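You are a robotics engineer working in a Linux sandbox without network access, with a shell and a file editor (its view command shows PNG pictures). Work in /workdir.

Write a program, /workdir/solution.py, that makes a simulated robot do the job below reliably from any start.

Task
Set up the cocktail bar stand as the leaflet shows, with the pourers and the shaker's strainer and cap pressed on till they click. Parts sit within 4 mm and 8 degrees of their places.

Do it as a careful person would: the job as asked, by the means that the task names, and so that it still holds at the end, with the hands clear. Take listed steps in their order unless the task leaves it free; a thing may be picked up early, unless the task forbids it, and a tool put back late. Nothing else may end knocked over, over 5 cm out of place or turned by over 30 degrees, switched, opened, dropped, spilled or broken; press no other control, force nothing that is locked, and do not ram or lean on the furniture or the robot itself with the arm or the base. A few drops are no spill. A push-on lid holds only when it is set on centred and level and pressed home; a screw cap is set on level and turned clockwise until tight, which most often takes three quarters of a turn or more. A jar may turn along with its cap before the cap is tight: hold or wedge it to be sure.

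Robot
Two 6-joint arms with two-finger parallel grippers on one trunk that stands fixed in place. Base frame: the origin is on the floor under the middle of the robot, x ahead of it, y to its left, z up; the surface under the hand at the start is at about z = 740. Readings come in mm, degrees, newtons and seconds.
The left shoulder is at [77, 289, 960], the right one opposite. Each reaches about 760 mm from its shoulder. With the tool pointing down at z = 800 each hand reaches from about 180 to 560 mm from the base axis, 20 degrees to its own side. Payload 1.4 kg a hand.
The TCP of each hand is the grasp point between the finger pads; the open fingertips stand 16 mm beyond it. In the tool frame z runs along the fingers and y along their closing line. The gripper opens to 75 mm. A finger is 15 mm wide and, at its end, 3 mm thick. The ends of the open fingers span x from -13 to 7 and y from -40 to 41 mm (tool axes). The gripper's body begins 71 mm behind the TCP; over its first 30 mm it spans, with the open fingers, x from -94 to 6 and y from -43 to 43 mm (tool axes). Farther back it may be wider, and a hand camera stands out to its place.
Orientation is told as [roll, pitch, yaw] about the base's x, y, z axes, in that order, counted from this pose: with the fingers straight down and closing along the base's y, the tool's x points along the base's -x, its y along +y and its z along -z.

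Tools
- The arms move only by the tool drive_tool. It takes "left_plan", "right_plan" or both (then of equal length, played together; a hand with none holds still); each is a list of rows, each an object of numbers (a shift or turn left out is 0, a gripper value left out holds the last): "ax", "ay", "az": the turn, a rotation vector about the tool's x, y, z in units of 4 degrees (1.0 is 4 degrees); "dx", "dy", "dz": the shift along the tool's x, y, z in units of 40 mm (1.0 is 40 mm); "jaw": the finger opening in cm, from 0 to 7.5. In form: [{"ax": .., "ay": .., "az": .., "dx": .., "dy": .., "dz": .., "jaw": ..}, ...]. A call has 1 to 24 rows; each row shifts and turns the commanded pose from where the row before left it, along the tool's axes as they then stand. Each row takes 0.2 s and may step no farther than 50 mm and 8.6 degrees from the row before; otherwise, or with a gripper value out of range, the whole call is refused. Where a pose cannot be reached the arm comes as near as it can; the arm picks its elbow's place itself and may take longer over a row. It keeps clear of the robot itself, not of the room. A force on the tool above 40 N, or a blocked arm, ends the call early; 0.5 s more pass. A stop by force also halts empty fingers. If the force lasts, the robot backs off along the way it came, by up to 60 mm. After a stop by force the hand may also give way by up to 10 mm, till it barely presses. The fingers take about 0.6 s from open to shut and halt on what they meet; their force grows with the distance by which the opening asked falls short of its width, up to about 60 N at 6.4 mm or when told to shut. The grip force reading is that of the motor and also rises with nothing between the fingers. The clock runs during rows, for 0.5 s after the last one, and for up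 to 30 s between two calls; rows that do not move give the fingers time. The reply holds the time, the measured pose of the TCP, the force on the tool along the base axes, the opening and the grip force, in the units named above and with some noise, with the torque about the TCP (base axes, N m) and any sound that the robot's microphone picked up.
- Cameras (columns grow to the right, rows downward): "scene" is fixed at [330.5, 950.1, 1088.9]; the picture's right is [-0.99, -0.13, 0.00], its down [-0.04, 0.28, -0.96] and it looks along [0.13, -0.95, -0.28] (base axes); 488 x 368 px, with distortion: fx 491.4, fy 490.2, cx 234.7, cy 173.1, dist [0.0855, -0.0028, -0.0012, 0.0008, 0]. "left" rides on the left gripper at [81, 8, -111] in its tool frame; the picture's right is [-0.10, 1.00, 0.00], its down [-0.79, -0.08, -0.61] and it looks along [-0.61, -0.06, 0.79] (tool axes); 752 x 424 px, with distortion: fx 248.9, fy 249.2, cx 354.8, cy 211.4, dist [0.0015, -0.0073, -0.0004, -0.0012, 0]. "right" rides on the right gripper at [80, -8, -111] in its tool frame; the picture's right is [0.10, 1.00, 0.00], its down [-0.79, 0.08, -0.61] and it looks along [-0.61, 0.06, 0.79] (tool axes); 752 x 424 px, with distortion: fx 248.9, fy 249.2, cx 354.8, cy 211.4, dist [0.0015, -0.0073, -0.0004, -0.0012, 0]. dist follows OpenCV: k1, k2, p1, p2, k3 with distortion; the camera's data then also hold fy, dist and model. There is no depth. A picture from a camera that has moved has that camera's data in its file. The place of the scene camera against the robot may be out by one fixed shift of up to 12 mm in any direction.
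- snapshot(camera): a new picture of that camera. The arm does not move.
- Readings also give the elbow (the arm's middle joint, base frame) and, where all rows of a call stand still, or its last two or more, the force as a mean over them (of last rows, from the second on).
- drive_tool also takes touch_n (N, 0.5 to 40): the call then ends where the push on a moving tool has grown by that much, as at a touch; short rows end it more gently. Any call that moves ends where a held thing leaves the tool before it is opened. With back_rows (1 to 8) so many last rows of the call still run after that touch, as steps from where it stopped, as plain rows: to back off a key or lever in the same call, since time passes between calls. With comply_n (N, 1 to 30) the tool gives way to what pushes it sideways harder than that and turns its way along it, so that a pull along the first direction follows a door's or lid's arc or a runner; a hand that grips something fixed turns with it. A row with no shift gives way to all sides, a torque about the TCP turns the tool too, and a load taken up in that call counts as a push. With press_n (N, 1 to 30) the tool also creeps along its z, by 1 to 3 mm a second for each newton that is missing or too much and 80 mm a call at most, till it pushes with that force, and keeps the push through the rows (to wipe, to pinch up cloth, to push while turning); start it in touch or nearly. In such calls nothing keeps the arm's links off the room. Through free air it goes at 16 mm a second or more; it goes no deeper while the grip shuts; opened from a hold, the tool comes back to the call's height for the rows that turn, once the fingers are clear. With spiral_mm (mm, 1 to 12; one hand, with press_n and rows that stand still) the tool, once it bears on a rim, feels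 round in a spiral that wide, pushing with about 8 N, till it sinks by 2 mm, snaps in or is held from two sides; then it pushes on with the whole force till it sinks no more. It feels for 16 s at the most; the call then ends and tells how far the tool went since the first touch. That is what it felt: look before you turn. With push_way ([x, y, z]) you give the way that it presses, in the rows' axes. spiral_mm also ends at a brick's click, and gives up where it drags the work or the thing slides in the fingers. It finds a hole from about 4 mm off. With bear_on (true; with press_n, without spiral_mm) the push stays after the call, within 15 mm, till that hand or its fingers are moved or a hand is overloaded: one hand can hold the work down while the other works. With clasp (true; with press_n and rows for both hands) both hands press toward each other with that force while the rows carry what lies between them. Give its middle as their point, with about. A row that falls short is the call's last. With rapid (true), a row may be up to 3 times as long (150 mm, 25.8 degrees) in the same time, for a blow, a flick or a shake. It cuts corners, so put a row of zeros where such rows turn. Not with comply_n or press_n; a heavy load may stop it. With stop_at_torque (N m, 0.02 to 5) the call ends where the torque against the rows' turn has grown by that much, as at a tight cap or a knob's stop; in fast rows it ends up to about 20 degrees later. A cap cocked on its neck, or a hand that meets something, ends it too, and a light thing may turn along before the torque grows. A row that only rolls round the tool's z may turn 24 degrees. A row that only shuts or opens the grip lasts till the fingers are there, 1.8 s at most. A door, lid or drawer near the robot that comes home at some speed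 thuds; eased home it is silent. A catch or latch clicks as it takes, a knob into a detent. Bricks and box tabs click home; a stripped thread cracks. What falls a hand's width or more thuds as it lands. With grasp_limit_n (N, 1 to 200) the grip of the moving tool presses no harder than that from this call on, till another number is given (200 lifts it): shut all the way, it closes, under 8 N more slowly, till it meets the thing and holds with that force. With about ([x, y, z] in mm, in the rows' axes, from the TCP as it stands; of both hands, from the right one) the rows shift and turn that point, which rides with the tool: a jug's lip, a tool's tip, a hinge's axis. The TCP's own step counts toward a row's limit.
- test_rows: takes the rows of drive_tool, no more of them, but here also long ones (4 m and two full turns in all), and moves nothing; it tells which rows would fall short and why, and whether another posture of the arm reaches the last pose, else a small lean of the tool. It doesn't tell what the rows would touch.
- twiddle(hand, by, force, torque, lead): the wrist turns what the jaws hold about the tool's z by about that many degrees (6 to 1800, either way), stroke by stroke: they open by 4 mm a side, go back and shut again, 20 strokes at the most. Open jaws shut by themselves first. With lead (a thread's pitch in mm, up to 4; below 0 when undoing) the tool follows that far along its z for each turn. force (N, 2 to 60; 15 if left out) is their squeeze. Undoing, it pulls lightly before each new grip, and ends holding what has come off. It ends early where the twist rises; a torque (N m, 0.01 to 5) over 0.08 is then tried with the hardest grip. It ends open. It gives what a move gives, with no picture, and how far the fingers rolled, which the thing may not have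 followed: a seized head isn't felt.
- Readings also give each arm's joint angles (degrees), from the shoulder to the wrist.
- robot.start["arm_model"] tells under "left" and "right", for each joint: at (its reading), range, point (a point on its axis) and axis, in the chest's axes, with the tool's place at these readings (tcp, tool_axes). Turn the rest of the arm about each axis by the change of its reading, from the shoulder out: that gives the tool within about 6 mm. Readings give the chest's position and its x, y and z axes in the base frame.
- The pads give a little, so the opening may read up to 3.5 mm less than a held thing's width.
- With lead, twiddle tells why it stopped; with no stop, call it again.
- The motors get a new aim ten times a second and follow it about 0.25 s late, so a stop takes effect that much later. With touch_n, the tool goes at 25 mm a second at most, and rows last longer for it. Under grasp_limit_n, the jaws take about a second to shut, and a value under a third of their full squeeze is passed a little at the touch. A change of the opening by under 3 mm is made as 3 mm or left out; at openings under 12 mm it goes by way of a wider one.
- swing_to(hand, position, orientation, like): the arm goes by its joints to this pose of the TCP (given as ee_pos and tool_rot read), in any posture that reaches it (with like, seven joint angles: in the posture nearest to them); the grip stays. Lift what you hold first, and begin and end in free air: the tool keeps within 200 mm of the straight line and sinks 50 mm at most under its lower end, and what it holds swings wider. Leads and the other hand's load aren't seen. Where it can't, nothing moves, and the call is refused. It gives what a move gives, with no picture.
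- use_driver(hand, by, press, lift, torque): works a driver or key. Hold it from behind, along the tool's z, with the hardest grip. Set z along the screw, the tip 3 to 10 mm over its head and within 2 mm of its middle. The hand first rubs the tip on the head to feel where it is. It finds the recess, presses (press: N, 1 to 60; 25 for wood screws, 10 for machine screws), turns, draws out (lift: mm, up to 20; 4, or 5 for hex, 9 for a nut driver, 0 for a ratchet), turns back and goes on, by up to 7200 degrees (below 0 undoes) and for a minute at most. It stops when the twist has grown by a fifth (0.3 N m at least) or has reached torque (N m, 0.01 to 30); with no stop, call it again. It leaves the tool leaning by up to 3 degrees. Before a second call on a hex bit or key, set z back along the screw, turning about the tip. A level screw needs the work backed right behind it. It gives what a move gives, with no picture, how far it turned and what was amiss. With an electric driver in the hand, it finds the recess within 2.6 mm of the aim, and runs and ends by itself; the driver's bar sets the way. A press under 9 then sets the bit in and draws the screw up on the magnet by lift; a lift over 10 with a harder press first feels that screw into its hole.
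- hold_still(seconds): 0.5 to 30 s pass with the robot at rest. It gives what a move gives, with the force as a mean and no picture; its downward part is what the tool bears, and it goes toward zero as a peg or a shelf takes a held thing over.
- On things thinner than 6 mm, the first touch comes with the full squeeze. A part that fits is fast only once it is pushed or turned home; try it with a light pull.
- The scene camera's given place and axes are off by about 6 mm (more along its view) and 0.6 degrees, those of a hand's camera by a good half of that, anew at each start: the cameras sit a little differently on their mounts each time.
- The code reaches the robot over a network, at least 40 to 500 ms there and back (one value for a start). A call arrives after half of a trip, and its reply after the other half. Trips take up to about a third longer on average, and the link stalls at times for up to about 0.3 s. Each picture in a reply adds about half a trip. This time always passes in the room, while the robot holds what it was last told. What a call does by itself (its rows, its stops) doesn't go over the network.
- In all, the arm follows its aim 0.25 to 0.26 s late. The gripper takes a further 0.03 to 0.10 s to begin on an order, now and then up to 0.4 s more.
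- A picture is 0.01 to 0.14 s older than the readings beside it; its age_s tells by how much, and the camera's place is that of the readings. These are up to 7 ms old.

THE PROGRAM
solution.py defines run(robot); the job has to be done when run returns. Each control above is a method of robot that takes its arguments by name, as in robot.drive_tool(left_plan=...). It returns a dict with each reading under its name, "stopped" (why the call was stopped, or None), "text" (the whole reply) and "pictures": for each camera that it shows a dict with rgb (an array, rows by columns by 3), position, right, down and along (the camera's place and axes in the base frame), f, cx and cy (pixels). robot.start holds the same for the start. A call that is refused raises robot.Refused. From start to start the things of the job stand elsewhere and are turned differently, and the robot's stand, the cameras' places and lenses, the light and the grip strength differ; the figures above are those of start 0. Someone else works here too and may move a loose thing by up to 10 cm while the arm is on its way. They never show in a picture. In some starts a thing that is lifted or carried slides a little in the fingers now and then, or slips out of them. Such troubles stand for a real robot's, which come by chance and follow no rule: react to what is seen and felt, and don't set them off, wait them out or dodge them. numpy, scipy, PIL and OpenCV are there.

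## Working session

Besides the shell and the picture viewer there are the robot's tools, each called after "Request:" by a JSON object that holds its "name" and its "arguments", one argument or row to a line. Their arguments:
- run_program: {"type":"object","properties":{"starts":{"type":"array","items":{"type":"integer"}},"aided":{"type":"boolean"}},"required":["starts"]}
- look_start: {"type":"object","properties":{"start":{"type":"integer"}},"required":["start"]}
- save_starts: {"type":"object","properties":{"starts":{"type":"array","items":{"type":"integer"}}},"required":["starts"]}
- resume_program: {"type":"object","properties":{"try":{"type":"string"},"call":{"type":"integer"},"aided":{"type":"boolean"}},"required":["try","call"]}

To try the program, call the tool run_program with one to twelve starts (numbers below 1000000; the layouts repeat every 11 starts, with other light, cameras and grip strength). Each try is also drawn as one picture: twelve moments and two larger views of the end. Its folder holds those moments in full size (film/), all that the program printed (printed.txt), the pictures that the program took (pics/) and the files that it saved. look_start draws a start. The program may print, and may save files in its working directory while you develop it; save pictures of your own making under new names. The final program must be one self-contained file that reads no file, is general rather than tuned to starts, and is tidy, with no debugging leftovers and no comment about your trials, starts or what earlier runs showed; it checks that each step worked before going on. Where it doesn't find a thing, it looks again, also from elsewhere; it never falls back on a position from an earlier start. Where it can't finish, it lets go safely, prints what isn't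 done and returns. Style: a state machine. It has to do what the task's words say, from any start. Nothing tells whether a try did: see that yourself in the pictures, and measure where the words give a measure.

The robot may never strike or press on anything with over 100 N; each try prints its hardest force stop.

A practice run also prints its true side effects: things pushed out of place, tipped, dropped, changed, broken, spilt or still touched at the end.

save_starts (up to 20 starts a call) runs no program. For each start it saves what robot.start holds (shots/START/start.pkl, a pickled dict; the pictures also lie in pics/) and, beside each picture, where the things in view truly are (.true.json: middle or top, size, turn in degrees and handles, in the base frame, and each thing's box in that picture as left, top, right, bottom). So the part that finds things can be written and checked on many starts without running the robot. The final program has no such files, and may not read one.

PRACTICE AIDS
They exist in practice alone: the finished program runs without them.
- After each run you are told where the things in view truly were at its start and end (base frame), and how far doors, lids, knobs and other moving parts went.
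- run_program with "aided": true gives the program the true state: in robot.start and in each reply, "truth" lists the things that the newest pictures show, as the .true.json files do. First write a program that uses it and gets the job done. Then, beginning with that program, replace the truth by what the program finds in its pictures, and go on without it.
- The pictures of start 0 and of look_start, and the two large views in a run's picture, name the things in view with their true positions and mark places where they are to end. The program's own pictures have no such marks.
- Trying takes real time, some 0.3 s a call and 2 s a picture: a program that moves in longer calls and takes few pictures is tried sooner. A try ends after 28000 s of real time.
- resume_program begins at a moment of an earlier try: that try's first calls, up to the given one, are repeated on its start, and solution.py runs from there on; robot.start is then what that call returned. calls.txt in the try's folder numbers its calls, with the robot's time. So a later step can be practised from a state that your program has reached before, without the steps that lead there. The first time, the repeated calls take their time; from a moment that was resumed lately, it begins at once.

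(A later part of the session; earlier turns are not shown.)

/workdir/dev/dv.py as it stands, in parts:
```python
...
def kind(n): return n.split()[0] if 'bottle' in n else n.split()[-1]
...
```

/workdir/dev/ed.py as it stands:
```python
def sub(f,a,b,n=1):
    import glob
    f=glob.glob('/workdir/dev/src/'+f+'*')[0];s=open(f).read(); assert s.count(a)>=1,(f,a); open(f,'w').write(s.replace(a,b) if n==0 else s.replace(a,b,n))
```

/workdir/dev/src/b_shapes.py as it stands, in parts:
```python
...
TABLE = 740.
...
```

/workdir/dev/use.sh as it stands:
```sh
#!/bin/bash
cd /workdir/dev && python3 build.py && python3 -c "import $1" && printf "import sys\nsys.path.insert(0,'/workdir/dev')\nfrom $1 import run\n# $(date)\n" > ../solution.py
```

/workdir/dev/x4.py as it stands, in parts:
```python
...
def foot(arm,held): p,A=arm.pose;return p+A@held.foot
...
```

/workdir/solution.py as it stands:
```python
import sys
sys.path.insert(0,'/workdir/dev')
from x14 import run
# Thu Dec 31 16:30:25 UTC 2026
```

```bash
cd /workdir/dev; ./py - <<'E'
from ed import sub
sub('j', "np.mgrid[-34:46:.5, -12:12:.2]", "np.mgrid[-50:46:.5, -12:12:.2]")
sub('j', "return (middle - np.maximum(left, right)).clip(-.05, .25)", "return ((middle - np.maximum(left, right)) / .15).clip(-.33, 1)")
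sub('j', """    score = (total[ends + 44] - total[ends]) / 44 + (total[ends + 16] - 2 * total[ends] + total[ends - 16]) / 16
    score -= .03 * np.hypot(heights[ends] / 12, offsets[ends] / 6)
""", """    beyond = cv2.dilate(total[ends] - total[ends - 16], np.ones((1, 41), np.uint8))
    score = .4 * (total[ends + 44] - total[ends]) / 44 + (total[ends + 16] - total[ends] - beyond) / 16
    score -= .12 * np.hypot(heights[ends] / 12, offsets[ends] / 6)
""")
sub('j', "if score.max() < .06:", "if score.max() < .55:")
sub('j', "The rod must show bright against the dark stand.", "The rod must show bright against the dark stand, and nothing beyond it.")
E
cd /workdir; for s in 141 134; do grep -n "muddler:" -B22 runs/046_start$s/printed.txt | grep -v "stand \|rim \|lag" | cut -c1-150 | tail -22; echo; done; sed -n 205,253p runs/046_start142/printed.txt | grep -v "stand \|rim \|lag"| cut -c1-150
```

```text
243-[324 549s] choose
244-[324 549s] search
245-  candidate stirrer [395.7 -96.3 745.4] [-0.3 -1.   0. ] 2.42 T[2, -4, 1] z[731.0, 761.0] tilt88 yaw-21.0
246-CRASH Traceback (most recent call last):
247-  File "/workdir/dev/x7.py", line 13, in run
248-    try: state=state()
249-               ~~~~~^^
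250-  File "/workdir/dev/sol.py", line 2160, in search
251-    self.world.search(*self.world.lost.pop())
252-    ~~~~~~~~~~~~~~~~~^^^^^^^^^^^^^^^^^^^^^^^^
253-  File "/workdir/dev/sol.py", line 1768, in search
254-    self.find(postures, views, area, np.inf)
255-    ~~~~~~~~~^^^^^^^^^^^^^^^^^^^^^^^^^^^^^^^
256-  File "/workdir/dev/sol.py", line 1806, in find
257-    bodies += other_ways(body) if body.lies and not kind.lies else []
258-              ~~~~~~~~~~^^^^^^
259-  File "/workdir/dev/sol.py", line 995, in other_ways
260-    flips = [0 * UP, UP] + [unit(np.cross(UP, along))] * (body.shape.length > 8 * body.shape.radius)
261-                           ~~~~~~~~~~~~~~~~~~~~~~~~~~~~^~~~~~~~~~~~~~~~~~~~~~~~~~~~~~~~~~~~~~~~~~~~~
262-TypeError: can't multiply sequence by non-int of type 'numpy.bool'
263-
264:muddler: can't multiply sequence by non-int of type 'numpy.bool'

273-[369 651s] choose
274-[369 651s] search
275-  candidate stirrer [ 526.9 -101.9  775.4] [0.9 0.5 0. ] 2.3 T[9, 5, 0] z[765.0, 785.0] tilt90 yaw-59.0
276-CRASH Traceback (most recent call last):
277-  File "/workdir/dev/x7.py", line 13, in run
278-    try: state=state()
279-               ~~~~~^^
280-  File "/workdir/dev/sol.py", line 2160, in search
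281-    self.world.search(*self.world.lost.pop())
282-    ~~~~~~~~~~~~~~~~~^^^^^^^^^^^^^^^^^^^^^^^^
283-  File "/workdir/dev/sol.py", line 1768, in search
284-    self.find(postures, views, area, np.inf)
285-    ~~~~~~~~~^^^^^^^^^^^^^^^^^^^^^^^^^^^^^^^
286-  File "/workdir/dev/sol.py", line 1806, in find
287-    bodies += other_ways(body) if body.lies and not kind.lies else []
288-              ~~~~~~~~~~^^^^^^
289-  File "/workdir/dev/sol.py", line 995, in other_ways
290-    flips = [0 * UP, UP] + [unit(np.cross(UP, along))] * (body.shape.length > 8 * body.shape.radius)
291-                           ~~~~~~~~~~~~~~~~~~~~~~~~~~~~^~~~~~~~~~~~~~~~~~~~~~~~~~~~~~~~~~~~~~~~~~~~~
292-TypeError: can't multiply sequence by non-int of type 'numpy.bool'
293-
294:muddler: can't multiply sequence by non-int of type 'numpy.bool'

[304 568s] choose
[304 568s] plan
muddler cost 16.0 right axis [-0.6 -0.  -0.8] at [ 611.5 -304.9  815. ]
[304 568s] approach
    sight [-3.  -1.1 -0.5] [-0.2 -0.1 -0. ] 0.71 T[4, -1, 0] z[744.0, 886.0] tilt0 yaw-94.0
[306 576s] grasp
  at grip [ 0.8 -0.  -0.9] [-0.4 -0.2 -0.5]
  closed 21.6 22.0
[311 584s] lift
    rise [-1.1 -0.4 -1.2] [ 0.   0.2 -0. ]
    rise [-1.2 -0.2  3.1] [ 0.2  0.  -0.3]
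    rise [-0.9  0.3 10.5] [ 0.2 -0.4 -0.3]
    rise [ 0.7  0.2 16.9] [ 0.2 -1.  -0.3]
    rise [-1.1 -0.5 18.3] [ 0.1 -0.6 -0.1]
    rise [-1.6  0.6 23.3] [ 0.2 -0.4 -0.3]
    rise [-1.6 -0.4 27.7] [ 0.2 -0.3 -0.3]
  risen [-4.6 -0.4 35.9] [ 0.1  0.4 -0.2]
    in hand 0.242
   held [-3.3 -0.3  3.4] [ 0.1 -1.5 -0. ] T[3, 0, 2] z[781.0, 923.0] tilt0 yaw-94.0
[320 592s] carry
  put cost 14.0 [343.1 -39.3 740. ] [0. 0. 1.]
[327 608s] set_down
    in hand 0.254
   held [-0.2 -0.2 -0. ] [ 0.  -0.1 -0. ] T[3, 0, 0] z[752.0, 895.0] tilt2 yaw-44.0
  set down [-0.5  0.1  0.1] [0. 0. 1.]
[332 617s] release
[335 622s] inspect
    sight [-2.2 -3.7  0.3] [-0.1 -0.1  0. ] 0.62 T[3, 0, 0] z[740.0, 882.0] tilt0 yaw-43.0
[336 622s] choose
[336 622s] plan
muddler cost 5.5 left axis [-0.6 -0.  -0.8] at [340.4 -42.8 811.3]
[336 622s] approach
    sight [-0.2  2.5  0.7] [-0.1  0.1 -0. ] 0.68 T[3, -3, -1] z[740.0, 882.0] tilt0 yaw-43.0
[342 637s] grasp
  at grip [ 0.5 -0.3 -0.2] [0.  0.  0.4]
  closed 21.4 22.0
[347 645s] lift
  risen [-0.3  1.3 14.5] [0.4 0.2 0. ]
    in hand 0.213 SLID 0.216
   held [ 4.1  0.8 13.3] [-0.2 -1.6  0.1] T[3, -1, 0] z[742.0, 885.0] tilt1 yaw-48.0
[349 646s] carry
  put cost 12.7 [586.1  40.8 748. ] [0. 0. 1.]
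   ! call 350 drive_tool {'stopped': 'stopped in row 6 (left hand): the held thing left the tool; the commanded pose is now the measured one', 'stoppe
TROUBLE muddler: stopped in row 6 (left hand): the held thing left the tool; the commanded pose is now the measured one
```

```bash
cd /workdir; for s in 139 142; do echo == $s; sed -n '/^stirrer cost/,/^muddler cost/p' runs/046_start$s/printed.txt | grep -v "stand \|rim \|lag\|^\[" | cut -c1-140 | head -60; done; cat dev/x14.py
```

```text
== 139
stirrer cost 6.5 right axis [-0.9 -0.  -0.5] at [ 635.6 -264.6  817.8]
    sight [ 0.2  2.  -0.3] [ 0.2 -0.1 -0. ] 0.07 T[2, -1, 1] z[744.0, 893.0] tilt2 yaw-95.0
TROUBLE stirrer: the part is not where it was
  make sure 0.53 [-1.3  0.3  0.1] T[4, 0, 1] z[744.0, 893.0] tilt2 yaw-95.0
stirrer cost 6.5 right axis [-0.9 -0.  -0.5] at [ 634.3 -264.3  817.9]
    sight [-0.1  0.2  0.1] [ 0.3  0.  -0. ] 0.08 T[4, 0, 1] z[744.0, 893.0] tilt2 yaw-95.0
  at grip [ 2.9 -0.3  1.9] [ 0.1 -0.8 -0. ]
  closed 4.6 5.0
    rise [-0.6  0.9 -1.5] [-0.   0.2  0. ]
    rise [-0.2 -0.1  5. ] [ 0.  -0.  -0.1]
    rise [-0.9 -0.3  8.8] [ 0.   0.1 -0.1]
    rise [-0.5  0.3 14.8] [ 0.  -0.1 -0. ]
    rise [ 0.9  0.7 22. ] [-0.1 -0.6  0. ]
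    rise [ 0.5  0.2 27. ] [-0.2 -0.5  0.2]
  risen [-3.1 -0.1 33. ] [-0.3  0.1  0.2]
  put cost 1.5 [459.8 -27.7 745. ] [0. 0. 1.]
    tip score 0.42
  tip 3 [-0.  -0.4  0. ] T[3, 1, 0] z[788.0, 937.0] tilt0 yaw-64.0 mine [ 0.2  0.5 57.3]
  peck 0.9 [-4.6  1.7  2.1]
    tip score 0.42
  tip 3 [-0.5 -0.2  1. ] T[3, 1, 1] z[797.0, 947.0] tilt1 yaw-64.0 mine [-0.6 -0.  57.3]
  peck 0.8 [-6.7  3.3  2. ]
    tip score 0.33
  tip 3 [-1.   1.3  1.8] T[3, 1, 3] z[806.0, 955.0] tilt1 yaw-63.0 mine [-1.  -1.2 57.3]
  peck 0.9 [-2.3 -1.4 -7.9]
    foot [ -0.2  -0.2 -28.5] [-0.4, -1.0, 3.3]
    sight [-2.   2.2 -0.8] [-1.1 -0.4 -0. ] 0.08 T[5, 0, 0] z[744.0, 894.0] tilt4 yaw-63.0
  make sure 0.7 [ 1.4  1.4 -2.6] T[2, 1, 2] z[744.0, 894.0] tilt4 yaw-63.0
muddler cost 6.7 right axis [-0.6 -0.  -0.8] at [ 629.6 -328.3  815. ]
== 142
stirrer cost 6.0 right axis [-0.9 -0.  -0.5] at [ 616.3 -238.4  815.7]
    sight [ 0.1  1.  -0.2] [ 1.5 -0.3  0. ] 0.2 T[4, -3, 3] z[744.0, 893.0] tilt2 yaw-94.0
  at grip [-1.6 -1.7 -1.4] [-0.3  1.2 -0.5]
  closed 5.0 5.0
  risen [-1.2 -0.1 13.1] [-0.2  0.9 -0. ]
  put cost 0.9 [508.3  22.8 745. ] [0. 0. 1.]
    tip score 0.29
  tip 3 [-1.2 -0.6  2.2] T[6, 0, 2] z[791.0, 941.0] tilt1 yaw-63.0 mine [-1.5  0.2 57.3]
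  peck 0.8 [-1.2  1.1 -8.7]
    foot [ -0.4   0.4 -27.4] [-0.8, -0.2, 3.2]
    sight [-1.7  2.5 -0.5] [-0.8 -0.2  0. ] 0.07 T[6, 0, 0] z[744.0, 894.0] tilt4 yaw-63.0
  make sure 0.58 [-0.2  1.7 -2.7] T[5, 1, 2] z[744.0, 894.0] tilt4 yaw-63.0
muddler cost 16.0 right axis [-0.6 -0.  -0.8] at [ 611.5 -304.9  815. ]
"""full job with forced drops"""
from harness import *
import harness,x7,random
ORANGE={0:(461,346),1:(596,350),5:(570,417),7:(357,-38),8:(317,124),9:(453,463),10:(367,387)}
DROPS={9:['stirrer'],2:['stirrer','pick 2']}
def layout(robot):
    import json,glob
    T={t['name']:np.array(t['centre']) for t in robot.start['truth'] if 'bottle' in t['name'] or 'jar' in t['name']}
    def d(i):
        U={t['name']:np.array(t['centre']) for t in pickle.load(open('/workdir/dev/lay.pkl','rb'))[i]};return np.mean([norm(T[k]-U[k]) for k in T if k in U])
    return min(range(11),key=d)
def run(robot):
    i=layout(robot);todo=list(DROPS.get(i,[]));print('layout',i,todo)
    go=Job.go_over;trace=Arm.trace;armed=[]
    def go_over(job,cost,spot,spin):
        if job.step.name in todo and np.isfinite(cost): todo.remove(job.step.name);armed.append(job)
        return go(job,cost,spot,spin)
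    def tr(arm,path,*a,**k):
        if not armed: return trace(arm,path,*a,**k)
        job=armed.pop();n=max(1,int(len(path)*random.uniform(.1,1)));trace(arm,path[:n],*a,**k)
        print('DROP',job.step.name,job.grip.held.carried(*arm.pose).foot);arm.set_jaw(min(75,job.grip.width+14));arm.drive([arm.aim]*2);arm.set_jaw(0)
        raise Trouble('forced drop')
    Job.go_over=go_over;Arm.trace=tr
    x7.run(robot,only=('tin','strainer','cap','stirrer','muddler','pick 1','pick 2'),cap=1400)
```

```bash
cd /workdir/dev; cat src/h_plan.py
```

```text
# ---------------------------------------------------------------- choosing how to hold a part

SPINS = turn(np.radians(np.arange(0, 360, 10))[:, None] * UP)


class Grip:
    """A way to hold a part: the part in the tool's frame, its width between the pads, and a penalty.

    A rough grip is good enough to fetch the part, but not to seat it.
    """

    def __init__(self, held, width, penalty, spare=9., rough=False):
        self.held, self.width, self.penalty, self.rough = held, width, penalty, rough
        self.opening = min(width + 2 * spare, 75)
        self.balls = hand_balls(self.opening, width)

    def holding(self, held):
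        """The same grip, with the part as it has come to sit in it."""
        return Grip(held, self.width, 0., (self.opening - self.width) / 2, self.rough)

    def poses(self, body, spins=SPINS):
        """The tool's poses that hold `body` so, for each spin about the body's axis."""
        axes = body.axes @ spins @ self.held.axes.T
        return body.foot - axes @ self.held.foot, axes


def side_grip(shape, height, lean, penalty, pad=(-3., 0., 7.), spare=9.):
    """The pads on the part's sides at `height`, the fingers leaning by `lean` degrees from its axis."""
    down = np.array([np.sin(np.radians(lean)), 0, np.cos(np.radians(lean))])
    width = 2 * shape.radius_at(height + np.arange(-8, 9)).max()
    return Grip(Body(shape, pad + height * down, -down, np.cross([0, 1, 0], down)), width, penalty, spare)


def end_grip(shape, sign, penalty):
    """The pads on the two ends of a short part."""
    axis = np.array([0., sign, 0.])
    return Grip(Body(shape, [0, 0, 10.5] - axis * shape.length / 2, axis, (1, 0, 0)), shape.length, penalty)


def rough_grips(kind):
    """Grips all along a lying part, each with the fingers' lowest corner just over the floor."""
    shape, finger = kind.shape, np.mgrid[-40:FINGER_FRONT + .1:.5, 0:1, -20:16.1:.5].reshape(3, -1).T
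    finger = finger[finger[:, 0] >= finger_back(finger[:, 2])]
    for height in np.arange(0, shape.length, max(shape.length / 16, 2.5)):
        for lean in (*range(-144, -35, 18), *range(36, 145, 18)):
            up = np.sign(lean) * turn([0, np.radians(lean), 0])[:, 0]
            over = finger @ up - (finger @ up).min() - min(kind.resting(True, 0).at(height)[2] - .5, 7)
            held = side_grip(shape, height, lean, 0, finger[np.abs(over) < .5].mean(0)).held
            covered = (finger - held.foot) @ held.axis + np.array([[0], [-2.5], [2.5]])
            widths = 2 * np.sqrt((np.interp(covered, *shape.profile.T, 0, 0) ** 2 - over ** 2).clip(.01)).max(1)
            penalty = 6 + 20 / widths[0] + ((abs(lean) - 90) / 30) ** 2 + ((height - .6 * shape.length) / 25) ** 2
            grip = Grip(held, widths[0], penalty, 8., True)
            balls = hand_balls(grip.opening)
            if np.ptp(widths) < 3 and (held.distance(balls[:, :3]) - balls[:, 3]).min() > 3:
                yield grip


class Spot:
    """Where a part is or may be put. In a socket it sinks by `depth`; `rim` is the socket's body, if it has one."""

    def __init__(self, body, depth=0, rim=None):
        self.body, self.depth, self.rim = body, depth, rim
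        self.rise = depth + 19 if depth else 14


def present_spot(part):
    spot = Spot(part.body)
    if not part.body.lies and part.body.foot[2] > TABLE + 2:
        spot.rise = 34
    return spot


def hover_height(body, grip, axes):
    """How far the open hand must rise from its grip to be above the part."""
    top = (body.at([0, body.shape.length])[:, 2] + body.shape.radius * norm(body.axis[:2])).max()
    return np.maximum(top - (body.foot - axes @ grip.held.foot)[..., 2] + 28, 30)


def awkwardness(arm, tcp, axes, rise, balls, solids):
    """For each tool pose, how awkward it is to come down to it from `rise` higher; infinite where the arm can't."""
    tcp, axes = tcp + np.array([0, .35, 1])[:, None, None] * rise * UP, np.array([axes] * 3)
    joints = arm.joints_for(tcp, axes)
    room = joint_room(joints).min(0)
    good = (room > -.3) & (axes[0, :, 2, 2] < -.15)
    costs = np.full(len(good), np.inf)
    if good.any():
        gap, height = clearance(solids, arm.side, joints[:, good].reshape(-1, 6), tcp[:, good].reshape(-1, 3),
                                axes[:, good].reshape(-1, 3, 3), balls)
        gap, height = gap.reshape(3, -1).min(0), height.reshape(3, -1).min(0)
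        posture = (joints[0, good, 4] / 1.) ** 2 + (joints[0, good, 5] / 1.8) ** 2 + 30 * axes[0, good, 2, 1] ** 2
        tightness = 14 / gap.clip(2) + 4 * (2 - gap).clip(0) + 2 * (2 - height).clip(0) + 6 * (-height).clip(0)
        stretch = 12 / room[good].clip(1.5) + 6 * (1.5 - room[good]).clip(0)
        costs[good] = np.where((gap > -6) & (height > -3.5), stretch + tightness + posture, np.inf)
    return costs


def foot_out_of_sight(arm, grip):
    """The cost of holding a part so that its foot is near the picture's border or beyond."""
    eye, axes = arm.calibration.mount[arm.side]
    _, low, ahead = (grip.held.foot - eye) @ axes
    return max(np.degrees(np.arctan2(abs(low) - grip.held.shape.profile[0, 1], ahead)) - 32, 0) ** 2 / 2


def stance_costs(arm, grip, spot, solids):
    """For each spin, the cost of taking or leaving a part at a spot."""
    tcp, axes = grip.poses(spot.body)
    rise = np.maximum(hover_height(spot.body, grip, axes), spot.rise)[:, None]
    costs = awkwardness(arm, tcp, axes, rise, grip.balls, solids) + grip.penalty / 2
    if spot.depth and grip.rough:
        costs[:] = np.inf
    good = np.isfinite(costs)
    if good.any():
        # The spot should be in the camera's sight; a socket is best seen from the front.
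        if spot.depth:
            marks = spot.body.at(spot.depth + 3) + (spot.body.shape.profile[0, 1] + 3) * heading(np.arange(4) * np.pi / 2)
        else:
            marks = spot.body.at(np.array([.4, .9]) * spot.body.shape.length) + 6 * UP
        eyes = tcp[good] + (spot.rise if spot.depth else rise[good]) * UP + axes[good] @ arm.calibration.mount[arm.side][0]
        hidden = hidden_by(solids, np.repeat(eyes, len(marks), axis=0), np.tile(marks, (len(eyes), 1)))
        costs[good] += 8 * hidden.reshape(len(eyes), -1).mean(1)
        if spot.depth:
            costs[good] += 2 - 2 * unit((eyes - spot.body.foot)[:, :2]) @ spot.body.front[:2] + foot_out_of_sight(arm, grip)
    return costs


def fingertip_grips(arm, body, solids):
    """A grip at any slant on the collar of a lying pourer, for fetching it out of a tight corner."""
    collar, balls = body.at(17.5), hand_balls(37, 20)

    def costs(axes, depth):
        skew = np.degrees(np.arcsin(np.abs(axes[..., 1] @ body.axis).clip(0, 1)))
        penalty = 3 + (skew / 14) ** 2 + (depth - 10.5) ** 2 / 2 + 1000 * (skew > 50)
        return awkwardness(arm, collar - depth[:, None] * axes[..., 2], axes, 40, balls, solids) + penalty, penalty, skew

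    axes = turn(RNG.normal(0, .3, (6000, 1)) * heading(RNG.uniform(0, 7, 6000))) @ tool_axes(
        np.arctan2(*(collar - arm_base(arm.side))[1::-1]) + RNG.uniform(-2.2, 2.2, 6000), RNG.uniform(-.3, .9, 6000))
    depth = RNG.uniform(10.5, 13, 6000)
    for spread in (.08, .04, .02):
        best = np.argsort(costs(axes, depth)[0])[:8]
        axes = np.vstack([axes[best], turn(RNG.normal(0, spread, (400, 3))) @ np.repeat(axes[best], 50, axis=0)])
        depth = np.r_[depth[best], np.repeat(depth[best], 50) + RNG.normal(0, .4, 400)].clip(10, 13)
    cost, penalty, skew = costs(axes, depth)
    return [Grip(body.seen_from(collar - depth[k] * axes[k, :, 2], axes[k]), 20 + .15 * skew[k], 2 * penalty[k], 8.5 - .075 * skew[k])
            for k in np.argsort(cost)[:1] if cost[k] < 1000]


def least_cost(arms, grip, part, solids):
    return min(stance_costs(arm, grip, present_spot(part), solids).min() for arm in arms)


def fetching_grips(arms, part, solids):
    """More grips for a part that lies awkwardly: the few rough ones that are easiest there."""
    grips = sorted(rough_grips(part.kind) if part.body.lies else [], key=lambda grip: least_cost(arms, grip, part, solids))[:4]
    if part.kind.shape is POURER:
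        grips += [grip for arm in arms for grip in fingertip_grips(arm, part.body, solids)]
    return grips


class Route:
    """The cheapest chain of picks and puts that gets a part to its seat, by way of spare spots if need be."""

    STEP = 8.

    def __init__(self, arms, grips, spots, solids):
        """The first spot is the seat. A bottle that doesn't face as the seat's body does has to be turned there."""
        self.ways = [(arm, grip) for arm in arms for grip in grips]
        self.spots, self.solids = spots, solids
        self.costs = np.array([self.table(spot) for spot in spots])
        turns = np.arange(len(SPINS))
        self.plus, self.minus = (turns[:, None] + turns) % len(turns), (turns[:, None] - turns) % len(turns)
        # to_go[spot, k]: the cost from a part at that spot with its front at spin k; in_hand[way, k] likewise.
        self.to_go = np.full((len(spots), len(turns)), np.inf)
        self.to_go[0] = (spots[0].body.shape is BOTTLE) * (turns > 0) * (12 + 2 * np.minimum(turns, len(turns) - turns))
        for _ in range(4):
            self.in_hand = self.onward()
            self.to_go[1:] = self.STEP + (self.costs[1:, :, None] + self.in_hand[:, self.minus]).min((1, 3))

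    def stop_short(self):
        """Go only as far as a spare spot for now."""
        self.to_go[0] = np.inf
        self.in_hand = self.onward()
        return self

    def onward(self):
        return (self.costs[:, :, None] + self.to_go[:, None, self.plus]).min((0, 3))

    def table(self, spot):
        return np.array([stance_costs(arm, grip, spot, self.solids) for arm, grip in self.ways])

    def first_pick(self, spot, noise):
        """Cost, arm, grip and spin for taking the part where it is."""
        costs = self.table(spot) + self.in_hand[:, self.minus[0]]
        way, spin = np.unravel_index((costs + noise * RNG.random(costs.shape)).argmin(), costs.shape)
        return costs[way, spin], *self.ways[way], SPINS[spin]

    def next_put(self, arm, grip, noise):
        """Cost, spot and spin for a part that is held by `grip`, whose front is the part's."""
        costs = np.array([stance_costs(arm, grip, spot, self.solids) for spot in self.spots]) + self.to_go
        spot, spin = np.unravel_index((costs + noise * RNG.random(costs.shape)).argmin(), costs.shape)
        return costs[spot, spin], self.spots[spot], SPINS[spin]
```

```bash
cd /workdir/dev; cat src/i_world.py; cat x7.py
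```

```text
# ---------------------------------------------------------------- what the robot knows of the table

# Tool poses of the left arm (x, y, z, yaw, lean), high above all parts; the right arm's are their mirror images.
PARK = (230, 540, 990, 20, 10)
FIRST_LOOKS = [(420, 520, 960, -20, 12), (560, 230, 965, -25, 25), (440, 300, 950, -75, 0), (440, 120, 960, -10, 12),
               (400, 40, 960, 45, 20), (270, 60, 970, -20, 0), (330, 200, 990, -20, 35), (280, 300, 950, -60, -10)]
OPEN_HAND = hand_balls(75)


def own_pose(side, x, y, z, yaw, lean):
    return np.array([x, SIGN[side] * y, z], float), tool_axes(SIGN[side] * np.radians(yaw), np.radians(lean))


class Part:
    """A part that has been found. `seat` names the step whose place it has taken, and `done` says that it needs no more."""

    def __init__(self, kind, body):
        self.kind, self.body, self.seat, self.done = kind, body, None, False


class World:
    def __init__(self, robot):
        self.stand = Board(STAND_SIZE, STAND_HOLES, STAND_RINGS)
        self.calibration = Calibration(robot.start, self.stand)
        self.arms = [Arm(robot, side, self.calibration) for side in SIGN]
        self.fixtures, self.parts, self.lost, self.strayed, self.lenses = [], [], [], set(), {}
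        self.rack = self.leaflet = self.active = self.area = None

    def solids(self, but=None):
        return self.fixtures + [part.body for part in self.parts if part is not but]

    def seated(self, name):
        return next((part for part in self.parts if part.seat == name), None)

    def obstacles(self, but=None):
        return self.solids(but) + [PLATFORM, TRUNK, *ARM_POSTS]

    def clicks(self):
        return sum(arm.clicks for arm in self.arms)

    def use(self, arm):
        """Only one arm is over the table at a time."""
        if self.active not in (None, arm):
            self.park()
        self.active = arm

    def park(self):
        self.travel(self.active, *own_pose(self.active.side, *PARK), jaw=75)

    def travel(self, arm, tcp, axes, part=None, held=None, jaw=None):
        """Go to a pose by a clear way. `held` is `part` in the tool's frame."""
        self.use(arm)
        if arm.rows > 100:
            with contextlib.suppress(arm.robot.Refused):
                arm.rest()
        balls = hand_balls(min(arm.opening, jaw or 75))
        if held is not None:
            balls = np.vstack([balls, held.balls()])
        solids = self.obstacles(part)
        rise = self.safe_rise(arm, tcp, axes, solids, balls)
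        corners = find_path(arm, arm.joints_for(tcp + rise * UP, axes), solids, balls, held)
        arm.follow(corners, 40 if held is None else 24, jaw)
        if rise:
            arm.feel_down(tcp, axes)

    def safe_rise(self, arm, tcp, axes, solids, balls):
        """How far over a pose the hand is clear of any part that may have been put there meanwhile, as far as the arm reaches."""
        if self.stand.under(tcp) or norm((tcp - arm.pose[0])[:2]) < 40:
            return 0
        rises = np.arange(0, max(TABLE + TIN.length + 16 - (tcp + balls[:, :3] @ axes.T)[:, 2].min(), 1), 8)
        tcp, axes = tcp + rises[:, None] * UP, np.array([axes] * len(rises))
        joints = arm.joints_for(tcp, axes)
        room = np.minimum(joint_room(joints), clearance(solids, arm.side, joints, tcp, axes, balls)[0])
        return rises[np.minimum.accumulate(room) > min(room[0], 3) - .5].max(initial=0)

    # ------------------------------------------------------------ looking

    def fit_stand(self, view, but=None, held=None):
        """How the stand, with the parts that are seated on it, lies in a view."""
        riders = [part.body for part in self.parts if part.seat and part is not but]
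        others = [solid for solid in self.solids(but)[1:] if solid not in riders]
        if held is not None:
            others.append(held.carried(*self.calibration.tool(view.side, view.joints)))
        return self.calibration.fit_stand(view, riders, others)

    def move_stand(self, x, y, yaw):
        origin, axes = self.stand.origin, self.stand.axes
        self.stand.put(x, y, yaw)
        for part in self.parts:
            if part.seat:
                part.body = part.body.moved(self.stand.axes @ axes.T, self.stand.origin - origin, origin)

    def follow_stand(self, views, but=None, held=None):
        """Move the stand, with its parts, if the views show it clearly better elsewhere. Tells whether they do."""
        def fits():
            return np.array([np.r_[twist, found] for twist, _, found in (self.fit_stand(view, but, held) for view in views)])

        origin, level, yaw = self.stand.origin, self.stand.origin[2], self.stand.yaw
        before, grid = fits()[:, 6].mean(), floor_grid([(middle - 300, middle + 300) for middle in origin[:2]])
        self.move_stand(*place_board(Board(STAND_SIZE, STAND_HOLES, STAND_RINGS), grid, overhead(views, grid, [(level, None)])[level, None],
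                                     norm((grid - origin)[..., :2]) < 120, yaw + np.radians(np.arange(-21, 22, 1.5))))
        rough = fits()
        twist = np.average(rough[:, :6], axis=0, weights=rough[:, 6] ** 3 + 1e-9)
        self.move_stand(*(self.stand.origin + twist[3:])[:2], self.stand.yaw + twist[2])
        moved = fits()[:, 6].mean() > 1.2 * before + .06 and norm(self.stand.origin - origin) + 150 * abs(self.stand.yaw - yaw) > 6
        say('    follow stand', moved, round(before, 2), fits()[:, 6].mean().round(2), self.stand.origin - origin, round(57.3 * (self.stand.yaw - yaw), 1))  #dbg
        if not moved:
            self.move_stand(*origin[:2], yaw)
        return moved

    def viewpoints(self, targets, count, earlier=(), distances=(190, 280), height=30, sides=None):
        """Arms and tool poses that together show the target points best, given the earlier views."""
        choices = []
        for arm in self.arms:
            aim = targets[RNG.integers(len(targets), size=1500)]
            yaw = np.arctan2(*(aim - arm_base(arm.side)).T[1::-1]) + RNG.uniform(-1.9, 1.9, len(aim))
            axes = tool_axes(yaw, RNG.uniform(-.2, .8, len(aim)))
            eye = aim - RNG.uniform(*distances, (len(aim), 1)) * (axes @ unit(np.array([-.27, 0, 1])))
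            place, mount = self.calibration.mount[arm.side]
            tcp = eye - axes @ place
            joints = arm.joints_for(tcp, axes)
            good = np.flatnonzero((joint_room(joints) > 4) & (tcp[:, 2] > TABLE + height) & (sides is None or sides(eye)))[:250]
            gaps, heights = clearance(self.obstacles(), arm.side, joints[good], tcp[good], axes[good], OPEN_HAND)
            good = good[(gaps > 30) & (heights > height)]
            good = good[~hidden_by(self.solids(), eye[good], aim[good] + 32 * unit(eye - aim)[good])]
            for k in good:
                lens = self.lenses[arm.side]
                lens.eye, lens.axes = eye[k], axes[k] @ mount
                choices.append((arm, tcp[k], axes[k], eye[k], view_weight(lens, targets)))
        if not choices:
            return []
        eyes, weights = np.array([choice[3] for choice in choices]), np.array([choice[4] for choice in choices])
        cover = sum((view_weight(view, targets) for view in earlier), np.full(len(targets), .5))
        worth, chosen = np.array([1 + .2 * (choice[0] is self.active) for choice in choices]), []
        for _ in range(count):
            best = (worth * (1 / cover - 1 / (cover + weights)).sum(1)).argmax()
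            chosen.append(choices[best][:3])
            cover = cover + weights[best]
            worth *= np.minimum(norm(eyes - eyes[best]) / 120, 1)
        return sorted(chosen, key=lambda choice: (choice[0] is not self.active, choice[0].side, choice[1][1] * -SIGN[choice[0].side]))

    def look_at(self, targets, count, **options):
        views = []
        for arm, tcp, axes in self.viewpoints(targets, count, **options):
            with contextlib.suppress(OutOfReach):
                self.travel(arm, tcp, axes, jaw=75)
                views.append(arm.look())
        return views

    def calibrate(self, views):
        """Learn from each view that shows the stand, beginning with those that show it best."""
        def shown(view):
            points = self.stand.edges(view.eye)[0]
            return (view.shows(points) / norm(points - view.eye)).sum()

        rest = sorted(views, key=shown, reverse=True)
        for _ in range(2):
            for view in list(rest):
                self.calibration.pose_view(view)
                twist, information, found = self.fit_stand(view)
                if found > .4:
                    self.calibration.add(view, twist, information)
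                    self.calibration.update(3 if len(self.calibration.sightings[view.side]) < 3 else 1)
                    rest.remove(view)
                view.cache.clear()
        self.calibration.update()
        for view in views:
            self.calibration.pose_view(view)

    def survey(self, scatter):
        """Learn the arms' errors, and find the stand, the rack, the leaflet and the parts."""
        views = []
        self.use(self.arms[1])
        for arm in self.arms:
            arm.rest()
        for arm in self.arms:
            for pose in FIRST_LOOKS + scatter * RNG.uniform(-1, 1, np.shape(FIRST_LOOKS)) * [1, 2, 0, .5, .2]:
                self.travel(arm, *own_pose(arm.side, *pose), jaw=75)
                views.append(arm.look())
            self.calibration.fit_mount(views[-len(FIRST_LOOKS):])
            for view in views[-len(FIRST_LOOKS):]:
                view.mask_hand(*self.calibration.mount[arm.side])
                self.calibration.pose_view(view)
            self.lenses[arm.side] = copy.copy(views[-1])
        self.calibration.guess_stand(views)
        self.calibrate(views)
        if min(map(len, self.calibration.sightings.values())) < 3:
            raise Trouble('the stand was not found')
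        self.rack, self.leaflet = find_rack(views, self.stand), find_leaflet(views, self.stand)
        self.fixtures = [self.stand, self.rack, self.leaflet, *find_bystanders(views, self.stand)]
        x, y, _ = self.stand.origin
        self.area = (x - 330, 800), (y - 620, y + 620)
        more = self.look_at(self.free_cells(self.area, 24), 14, earlier=views, distances=(280, 350), height=165)
        self.calibrate(more)
        self.find([Posture(kind, kind.lies) for kind in KINDS.values()], views + more, self.area, 1.5)
        self.lost = [(kind, None) for kind in KINDS.values() if self.missing(kind)]

    def lose(self, part):
        """The part is not where it was thought to be."""
        self.parts.remove(part)
        self.lost.append((part.kind, part.body.middle))
        self.strayed.add(part.kind)

    def could_be_at(self, place):
        """The loose parts that may have been moved from the table to this place."""
        return [part for part in self.parts if not part.seat and part.kind.floor == TABLE
                and not part.body.lies and norm((part.body.middle - place)[:2]) < 170]

    def search(self, kind, near):
        """Look for a missing part, however it rests: near where it last was, and then all over the table."""
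        areas, views, missing = [(self.area, 14)], [], self.missing(kind)
        if near is not None:
            areas[:0] = [([(middle - reach, middle + reach) for middle in near[:2]], count) for reach, count in ((130, 5), (270, 7))]
        postures = [Posture(kind, lying, board, .9 if kind in self.strayed else .4)
                    for board in (None, self.stand, self.rack) for lying in (False, True)
                    if lying or kind.shape.stands or not (board or kind.lies)]
        for area, count in areas:
            cells = self.free_cells(area, 24)
            if len(cells) and self.missing(kind) >= max(missing, 1):
                height = 165 if kind.floor > TABLE else 110
                views += self.look_at(cells, count, earlier=views, distances=(height + 90, height + 170), height=height)
                for view in views[-count:]: keep(view, 'search_' + kind.name, area=area)  #dbg
                self.find(postures, views, area, np.inf)

    def free_cells(self, area, step):
        """Points just over the table in front of the leaflet."""
        cells = np.mgrid[slice(*area[0], step), slice(*area[1], step), TABLE + 15:TABLE + 16].reshape(3, -1).T
        reach = np.min([norm(cells - arm_base(side)) for side in SIGN], axis=0)
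        return cells[(reach < 740) & (self.leaflet.local(cells)[:, 2] > 10 - 200 * (np.abs(self.leaflet.local(cells)[:, 1]) > 220))]

    def missing(self, kind):
        return kind.count - sum(part.kind is kind for part in self.parts)

    def has_room(self, kind, body):
        """Whether a part can be there without being inside something else. The leaflet's pale border mimics a lying stirrer."""
        balls, (_, sideways, ahead) = body.balls()[:, :3], self.leaflet.local(body.middle)
        solids = [solid for solid in self.solids() if body.lies or kind.floor == TABLE or solid is not self.rack]
        return ((ahead > 28 * (kind.shape is STIRRER) or abs(sideways) > 220)
                and all(solid.distance(balls).min() > -3 and body.distance(solid.middle) > 0 for solid in solids))

    def look_closely(self, kind, body):
        views, heights = [], np.linspace(0, kind.shape.length, 3) if body.lies else kind.heights[-1:]
        for distances in ((180, 270), (260, 400)):
            if len(views) < 3:
                views += self.look_at(body.at(heights), 3 - len(views), distances=distances, height=110)
        return views

    def find(self, postures, views, area, trusted):
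        """Add the missing parts that the views show. One that scores less than `trusted` must be borne out by close views."""
        candidates, refuted = find_parts(views, postures, area, self.solids()), []
        while candidates:
            score, kind, body = candidates.pop(0)
            if score < .35 or not self.missing(kind) or refuted.count(kind) > 2 or not self.has_room(kind, body):
                continue
            say('  candidate', kind.name, body.middle, body.axis, round(score, 2), truth(kind, body))  #dbg
            if score < trusted:
                rivals = [other for other in candidates if other[1] is kind and norm(other[2].middle - body.middle) < kind.shape.length / 2 + 10]
                candidates = [other for other in candidates if not any(other is rival for rival in rivals)]
                close = self.look_closely(kind, body)
                bodies = [body] + [other[2] for other in rivals[:8] if other[0] > .6 * score and self.has_room(*other[1:])]
                bodies += other_ways(body) if body.lies and not kind.lies else []
                score, body = max((confirm(close, kind, body, self.solids()) for body in bodies), key=lambda fit: fit[0])
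                say('  confirmed', round(score, 2), body.middle, body.axis, truth(kind, body))  #dbg
            if score > .33 and self.has_room(kind, body):
                self.parts.append(Part(kind, find_label(views, body, self.solids()) if kind.shape is BOTTLE else body))
            else:
                refuted.append(kind)
from harness import *
import harness
ONLY=None
def run(robot,only=None,res=None,cap=2200):
    R=proxy(robot);job=Job(R);state=job.survey
    if res: job,state=resume(R,*res)
    if only:
        for k in STEPS: job.setbacks[k]=0 if any(k.startswith(o) for o in only) else job.PATIENCE
    t0=time.process_time()
    while state and R.n<cap:
        if state.__name__ in('plan','search','recover','finish'): mark(R,job,state)
        else: print(f'[{R.n} {R.clock:.0f}s] {state.__name__}')
        try: state=state()
        except (Trouble,robot.Refused) as e:
            print('TROUBLE',end=' ');state=job.note(e)
        except Exception as e:
            print('CRASH',traceback.format_exc()[-900:]);state=job.note(e)
    import resource;print('cpu',round(time.process_time()-t0),'mem',resource.getrusage(0).ru_maxrss//1000)
    harness.summary(R,job)
```

```bash
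cd /workdir/dev; ./py - <<'E'
from ed import sub
sub('h', "if not part.body.lies and part.body.foot[2] > TABLE + 2:", "if not part.body.lies and max(part.body.foot[2], part.kind.floor) > TABLE + 2:")
E
sed -i "s/^DROPS=.*/DROPS={9:['stirrer','pick 1'],2:['stirrer','pick 2'],7:['muddler','stirrer'],4:['stirrer','tin']}/" x14.py; ./use.sh x14; cat /workdir/solution.py; grep -n "floor" src/b_shapes.py | head; timeout 500 ./py mock.py 036_start3 65 3 0.004 2>&1 | tail -8 | cut -c1-200
```

```text
import sys
sys.path.insert(0,'/workdir/dev')
from x14 import run
# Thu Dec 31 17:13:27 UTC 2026
19:    def put(self, x, y, yaw, floor=TABLE):
20:        self.origin, self.axes, self.yaw = np.array([x, y, floor + self.thickness]), turn(yaw * UP), yaw
262:    def __init__(self, name, shape, colour, heights, sure, count=1, floor=TABLE, lies=False, rim=0):
264:        self.count, self.floor, self.lies, self.rim = count, floor, lies, rim
266:    def resting(self, lying, floor, yaw=0.):
267:        """The part on a floor, over the origin: upright, or on its side with its top toward the heading `yaw`."""
269:            return Body(self.shape, floor * UP)
275:        foot = (floor + lifts.min()) * UP - .45 * self.shape.length * axis
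287:    Kind('muddler', MUDDLER, 'walnut', (45, 90, 132), .25, floor=RACK_FLOOR),
288:    Kind('stirrer', STIRRER, 'steel', (141,), .2, floor=RACK_FLOOR),
red 990 make_sure choose
pick 4 998 make_sure choose
muddler 1004 make_sure choose
pick 2 1011 make_sure choose
pick 1 1018 make_sure choose
jar 1024 make_sure choose
orange 1031 make_sure choose
The stand is set up.
```

Request:
{"name": "run_program", "arguments": {
  "starts": [152,145,150,147],
  "aided": true
}}

```text
start 152: the program ran to its end; ended at 2098 s after 1162 calls; force stops 0; side effects: none; picture: runs/047_start152/film.png
truly, at the start (base frame, mm): orange bitters bottle middle [453.0, 463.0, 787.0], turned 104.0 degrees; green bitters bottle middle [372.0, 318.0, 787.0], turned -135.0 degrees; red bitters bottle middle [335.0, 91.0, 787.0], turned -91.0 degrees; olive pick middle [587.0, -285.0, 789.0], turned -89.0 degrees; olive pick middle [588.0, -329.0, 789.0], turned -89.0 degrees; olive pick middle [639.0, -132.0, 789.0], turned -89.0 degrees; olive pick middle [637.0, -177.0, 789.0], turned -89.0 degrees; steel stirrer middle [642.0, -239.0, 819.0], turned -89.0 degrees; wooden muddler middle [641.0, -306.0, 815.0], turned -89.0 degrees; olive jar middle [327.0, 443.0, 774.0], turned 16.0 degrees; steel jigger middle [487.0, 373.0, 765.0], turned -8.0 degrees; shaker tin middle [458.0, -116.0, 790.0], turned -97.0 degrees; brass pourer middle [394.0, -21.0, 750.0], turned 161.0 degrees; brass pourer middle [368.0, -77.0, 750.0], turned 84.0 degrees; brass pourer middle [608.0, -51.0, 750.0], turned 121.0 degrees; shaker strainer middle [285.0, -243.0, 762.0], turned 9.0 degrees
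truly, at the end (base frame, mm): orange bitters bottle middle [453.0, 463.0, 787.0], turned 104.0 degrees; green bitters bottle middle [372.0, 318.0, 787.0], turned -135.0 degrees; olive pick middle [462.0, 236.0, 791.0], turned -48.0 degrees; olive pick middle [511.0, -209.0, 745.0], turned 131.0 degrees; olive pick middle [461.0, 201.0, 791.0], turned -82.0 degrees; olive pick middle [402.0, 113.0, 745.0], turned -20.0 degrees; steel stirrer middle [443.0, 29.0, 776.0], turned 113.0 degrees; wooden muddler middle [538.0, 40.0, 819.0], turned -61.0 degrees; olive jar middle [327.0, 443.0, 774.0], turned 16.0 degrees; steel jigger middle [487.0, 373.0, 765.0], turned -8.0 degrees; shaker tin middle [534.0, -20.0, 808.0], turned -115.0 degrees; brass pourer middle [370.0, -68.0, 750.0], turned 46.0 degrees; brass pourer middle [335.0, -77.0, 750.0], turned -2.0 degrees; brass pourer middle [608.0, -51.0, 750.0], turned 121.0 degrees; shaker strainer middle [534.0, -20.0, 871.0], turned 70.0 degrees; shaker cap middle [534.0, -20.0, 893.0], turned 164.0 degrees
jar': 9, 'stirrer': 9, 'pick 1': 1, 'pick 2': 1, 'pick 3': 9, 'pick 4': 9} calls 1162 clock 2097.8
......................................................................................................................................................................................................................................................................................................................................................................................................................................................................................................................................................................................................................................................................................................................................................................................................................................................................................................................................................................................................................................................................................................................................................................................................................................................................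..........................................................................................................................................................................................................................................................................................................................................................................................................................................................................................................................................................................................................................................................................................................................................................................................................................................................................................................................................................................................................................................................................................................................................................................................................................

start 145: the program ran to its end; ended at 1882 s after 1121 calls; force stops 0; side effects: none; picture: runs/047_start145/film.png
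truly, at the start (base frame, mm): orange bitters bottle middle [666.0, 161.0, 787.0], turned -50.0 degrees; green bitters bottle middle [360.0, 241.0, 787.0], turned 96.0 degrees; red bitters bottle middle [492.0, 320.0, 787.0], turned -82.0 degrees; olive pick middle [518.0, -436.0, 789.0], turned -93.0 degrees; olive pick middle [515.0, -480.0, 789.0], turned -93.0 degrees; olive pick middle [580.0, -287.0, 789.0], turned -93.0 degrees; olive pick middle [575.0, -332.0, 789.0], turned -93.0 degrees; steel stirrer middle [575.0, -394.0, 819.0], turned -93.0 degrees; wooden muddler middle [570.0, -461.0, 815.0], turned -93.0 degrees; olive jar middle [287.0, 53.0, 774.0], turned 136.0 degrees; steel jigger middle [614.0, 237.0, 765.0], turned 87.0 degrees; shaker tin middle [717.0, -386.0, 790.0], turned 153.0 degrees; brass pourer middle [344.0, -106.0, 750.0], turned 7.0 degrees; brass pourer middle [608.0, -44.0, 750.0], turned -24.0 degrees; brass pourer middle [460.0, -450.0, 750.0], turned -95.0 degrees; shaker strainer middle [288.0, -212.0, 762.0], turned 37.0 degrees
truly, at the end (base frame, mm): orange bitters bottle middle [666.0, 161.0, 787.0], turned -50.0 degrees; red bitters bottle middle [492.0, 320.0, 787.0], turned -82.0 degrees; olive pick middle [459.0, 86.0, 791.0], turned -67.0 degrees; olive pick middle [627.0, 159.0, 745.0], turned 62.0 degrees; olive pick middle [580.0, -287.0, 789.0], turned -93.0 degrees; olive pick middle [462.0, 54.0, 791.0], turned -83.0 degrees; steel stirrer middle [458.0, -126.0, 819.0], turned 23.0 degrees; wooden muddler middle [538.0, -110.0, 819.0], turned -85.0 degrees; olive jar middle [287.0, 53.0, 774.0], turned 136.0 degrees; steel jigger middle [614.0, 237.0, 765.0], turned 87.0 degrees; shaker tin middle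 [534.0, -170.0, 808.0], turned -167.0 degrees; brass pourer middle [344.0, -112.0, 750.0], turned -84.0 degrees; brass pourer middle [339.0, -478.0, 750.0], turned 0.0 degrees; brass pourer middle [460.0, -450.0, 750.0], turned -95.0 degrees; shaker strainer middle [534.0, -170.0, 871.0], turned -12.0 degrees; shaker cap middle [534.0, -170.0, 893.0], turned -112.0 degrees
jigger': 9, 'jar': 9, 'stirrer': 2, 'pick 2': 1, 'pick 3': 9, 'pick 4': 9} calls 1121 clock 1881.5
....................................................................................................................................................................................................................................................................................................................................................................................................................................................................................................................................................................................................................................................................................................................................................................................................................................................................................................................................................................................................................................................................................................................................................................................................................................................................................................................................................................................................................................................................................................................................................................................................................................................................................................................................................................................................................................................................................................................................................................................................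............................................................................................................................................................................................................................................................................................................................................................................................................................................................................................

start 150: the program ran to its end; ended at 1585 s after 832 calls; force stops 0; side effects: none; picture: runs/047_start150/film.png
truly, at the start (base frame, mm): orange bitters bottle middle [357.0, -38.0, 787.0], turned 77.0 degrees; green bitters bottle middle [454.0, 409.0, 787.0], turned -166.0 degrees; red bitters bottle middle [493.0, 290.0, 787.0], turned 93.0 degrees; olive pick middle [579.0, -303.0, 789.0], turned -95.0 degrees; olive pick middle [575.0, -347.0, 789.0], turned -95.0 degrees; olive pick middle [646.0, -156.0, 789.0], turned -95.0 degrees; olive pick middle [639.0, -201.0, 789.0], turned -95.0 degrees; steel stirrer middle [638.0, -264.0, 819.0], turned -95.0 degrees; wooden muddler middle [630.0, -330.0, 815.0], turned -95.0 degrees; olive jar middle [300.0, 66.0, 774.0], turned -106.0 degrees; steel jigger middle [316.0, 365.0, 765.0], turned -80.0 degrees; shaker tin middle [638.0, 0.0, 790.0], turned -155.0 degrees; brass pourer middle [380.0, -357.0, 750.0], turned -73.0 degrees; brass pourer middle [657.0, -378.0, 750.0], turned 39.0 degrees; brass pourer middle [463.0, -415.0, 750.0], turned 110.0 degrees; shaker strainer middle [366.0, -191.0, 762.0], turned 172.0 degrees
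truly, at the end (base frame, mm): orange bitters bottle middle [357.0, -36.0, 787.0], turned 78.0 degrees; green bitters bottle middle [454.0, 409.0, 787.0], turned -166.0 degrees; red bitters bottle middle [493.0, 290.0, 787.0], turned 93.0 degrees; olive pick middle [462.0, 188.0, 791.0], turned -42.0 degrees; olive pick middle [461.0, 153.0, 791.0], turned -53.0 degrees; olive pick middle [646.0, -157.0, 789.0], turned -95.0 degrees; olive pick middle [639.0, -202.0, 789.0], turned -95.0 degrees; steel stirrer middle [457.0, -25.0, 819.0], turned 79.0 degrees; wooden muddler middle [538.0, -10.0, 819.0], turned 68.0 degrees; olive jar middle [300.0, 66.0, 774.0], turned -106.0 degrees; steel jigger middle [316.0, 365.0, 765.0], turned -80.0 degrees; shaker tin middle [534.0, -70.0, 808.0], turned 138.0 degrees; brass pourer middle [380.0, -357.0, 750.0], turned -73.0 degrees; brass pourer middle [657.0, -378.0, 750.0], turned 39.0 degrees; brass pourer middle [463.0, -415.0, 750.0], turned 110.0 degrees; shaker strainer middle [534.0, -70.0, 871.0], turned 163.0 degrees
jigger': 9, 'jar': 9, 'stirrer': 3, 'muddler': 5, 'pick 3': 9, 'pick 4': 9} calls 832 clock 1585.0
.........................................................................................................................................................................................................................................................................................................................................................................................................................................................................................................................................................................................................................................................................................................................................................................................................................................................................................................................................................................................................................................................................................................................................................................................................................................................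.......................................................................................................................................................................................................................................................................................................................................................................................................................................................................................................................................................................................................................................................................................................................................................................................................................................................................................................................................................................................................................................................................................................................................................................................................................................

start 147: the program ran to its end; ended at 2120 s after 1240 calls; force stops 0; side effects: none; picture: runs/047_start147/film.png
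truly, at the start (base frame, mm): orange bitters bottle middle [427.0, 520.0, 787.0], turned -104.0 degrees; green bitters bottle middle [507.0, 527.0, 787.0], turned 113.0 degrees; red bitters bottle middle [405.0, 371.0, 787.0], turned 85.0 degrees; olive pick middle [462.0, -247.0, 789.0], turned -93.0 degrees; olive pick middle [460.0, -291.0, 789.0], turned -93.0 degrees; olive pick middle [523.0, -98.0, 789.0], turned -93.0 degrees; olive pick middle [519.0, -143.0, 789.0], turned -93.0 degrees; steel stirrer middle [519.0, -205.0, 819.0], turned -93.0 degrees; wooden muddler middle [514.0, -272.0, 815.0], turned -93.0 degrees; olive jar middle [325.0, 481.0, 774.0], turned -80.0 degrees; steel jigger middle [536.0, 354.0, 765.0], turned 171.0 degrees; shaker tin middle [204.0, -236.0, 790.0], turned 161.0 degrees; brass pourer middle [606.0, 120.0, 750.0], turned 52.0 degrees; brass pourer middle [308.0, 95.0, 750.0], turned -106.0 degrees; brass pourer middle [385.0, -39.0, 750.0], turned 66.0 degrees; shaker strainer middle [600.0, -115.0, 762.0], turned -104.0 degrees
truly, at the end (base frame, mm): orange bitters bottle middle [427.0, 520.0, 787.0], turned -104.0 degrees; green bitters bottle middle [507.0, 527.0, 787.0], turned 113.0 degrees; red bitters bottle middle [405.0, 371.0, 787.0], turned 85.0 degrees; olive pick middle [462.0, -249.0, 789.0], turned -93.0 degrees; olive pick middle [460.0, -293.0, 789.0], turned -93.0 degrees; olive pick middle [411.0, 286.0, 791.0], turned -48.0 degrees; olive pick middle [408.0, 253.0, 791.0], turned 22.0 degrees; steel stirrer middle [408.0, 71.0, 820.0], turned -71.0 degrees; wooden muddler middle [488.0, 90.0, 819.0], turned -62.0 degrees; olive jar middle [325.0, 481.0, 774.0], turned -80.0 degrees; steel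 jigger middle [536.0, 354.0, 765.0], turned 171.0 degrees; shaker tin middle [466.0, -127.0, 791.0], turned 88.0 degrees; brass pourer middle [606.0, 120.0, 750.0], turned 52.0 degrees; brass pourer middle [273.0, 92.0, 750.0], turned 4.0 degrees; brass pourer middle [385.0, -39.0, 750.0], turned 66.0 degrees; shaker strainer middle [662.0, -181.0, 762.0], turned -104.0 degrees
, 'tin': 9, 'jigger': 9, 'jar': 9, 'stirrer': 8, 'pick 3': 9, 'pick 4': 9} calls 1240 clock 2120.1
...............................................................................................................................................................................................................................................................................................................................................................................................................................................................................................................................................................................................................................................................................................................................................................................................................................................................................................................................................................................................................................................................................................................................................................................................................................................................................................................................................................................................................................................................................................................................................................................................................................................................................................................................................................................................................................................................................................................................................................................................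.................................................................................................................................................................................................................................................................................................................................................................................................................................................................................................
```

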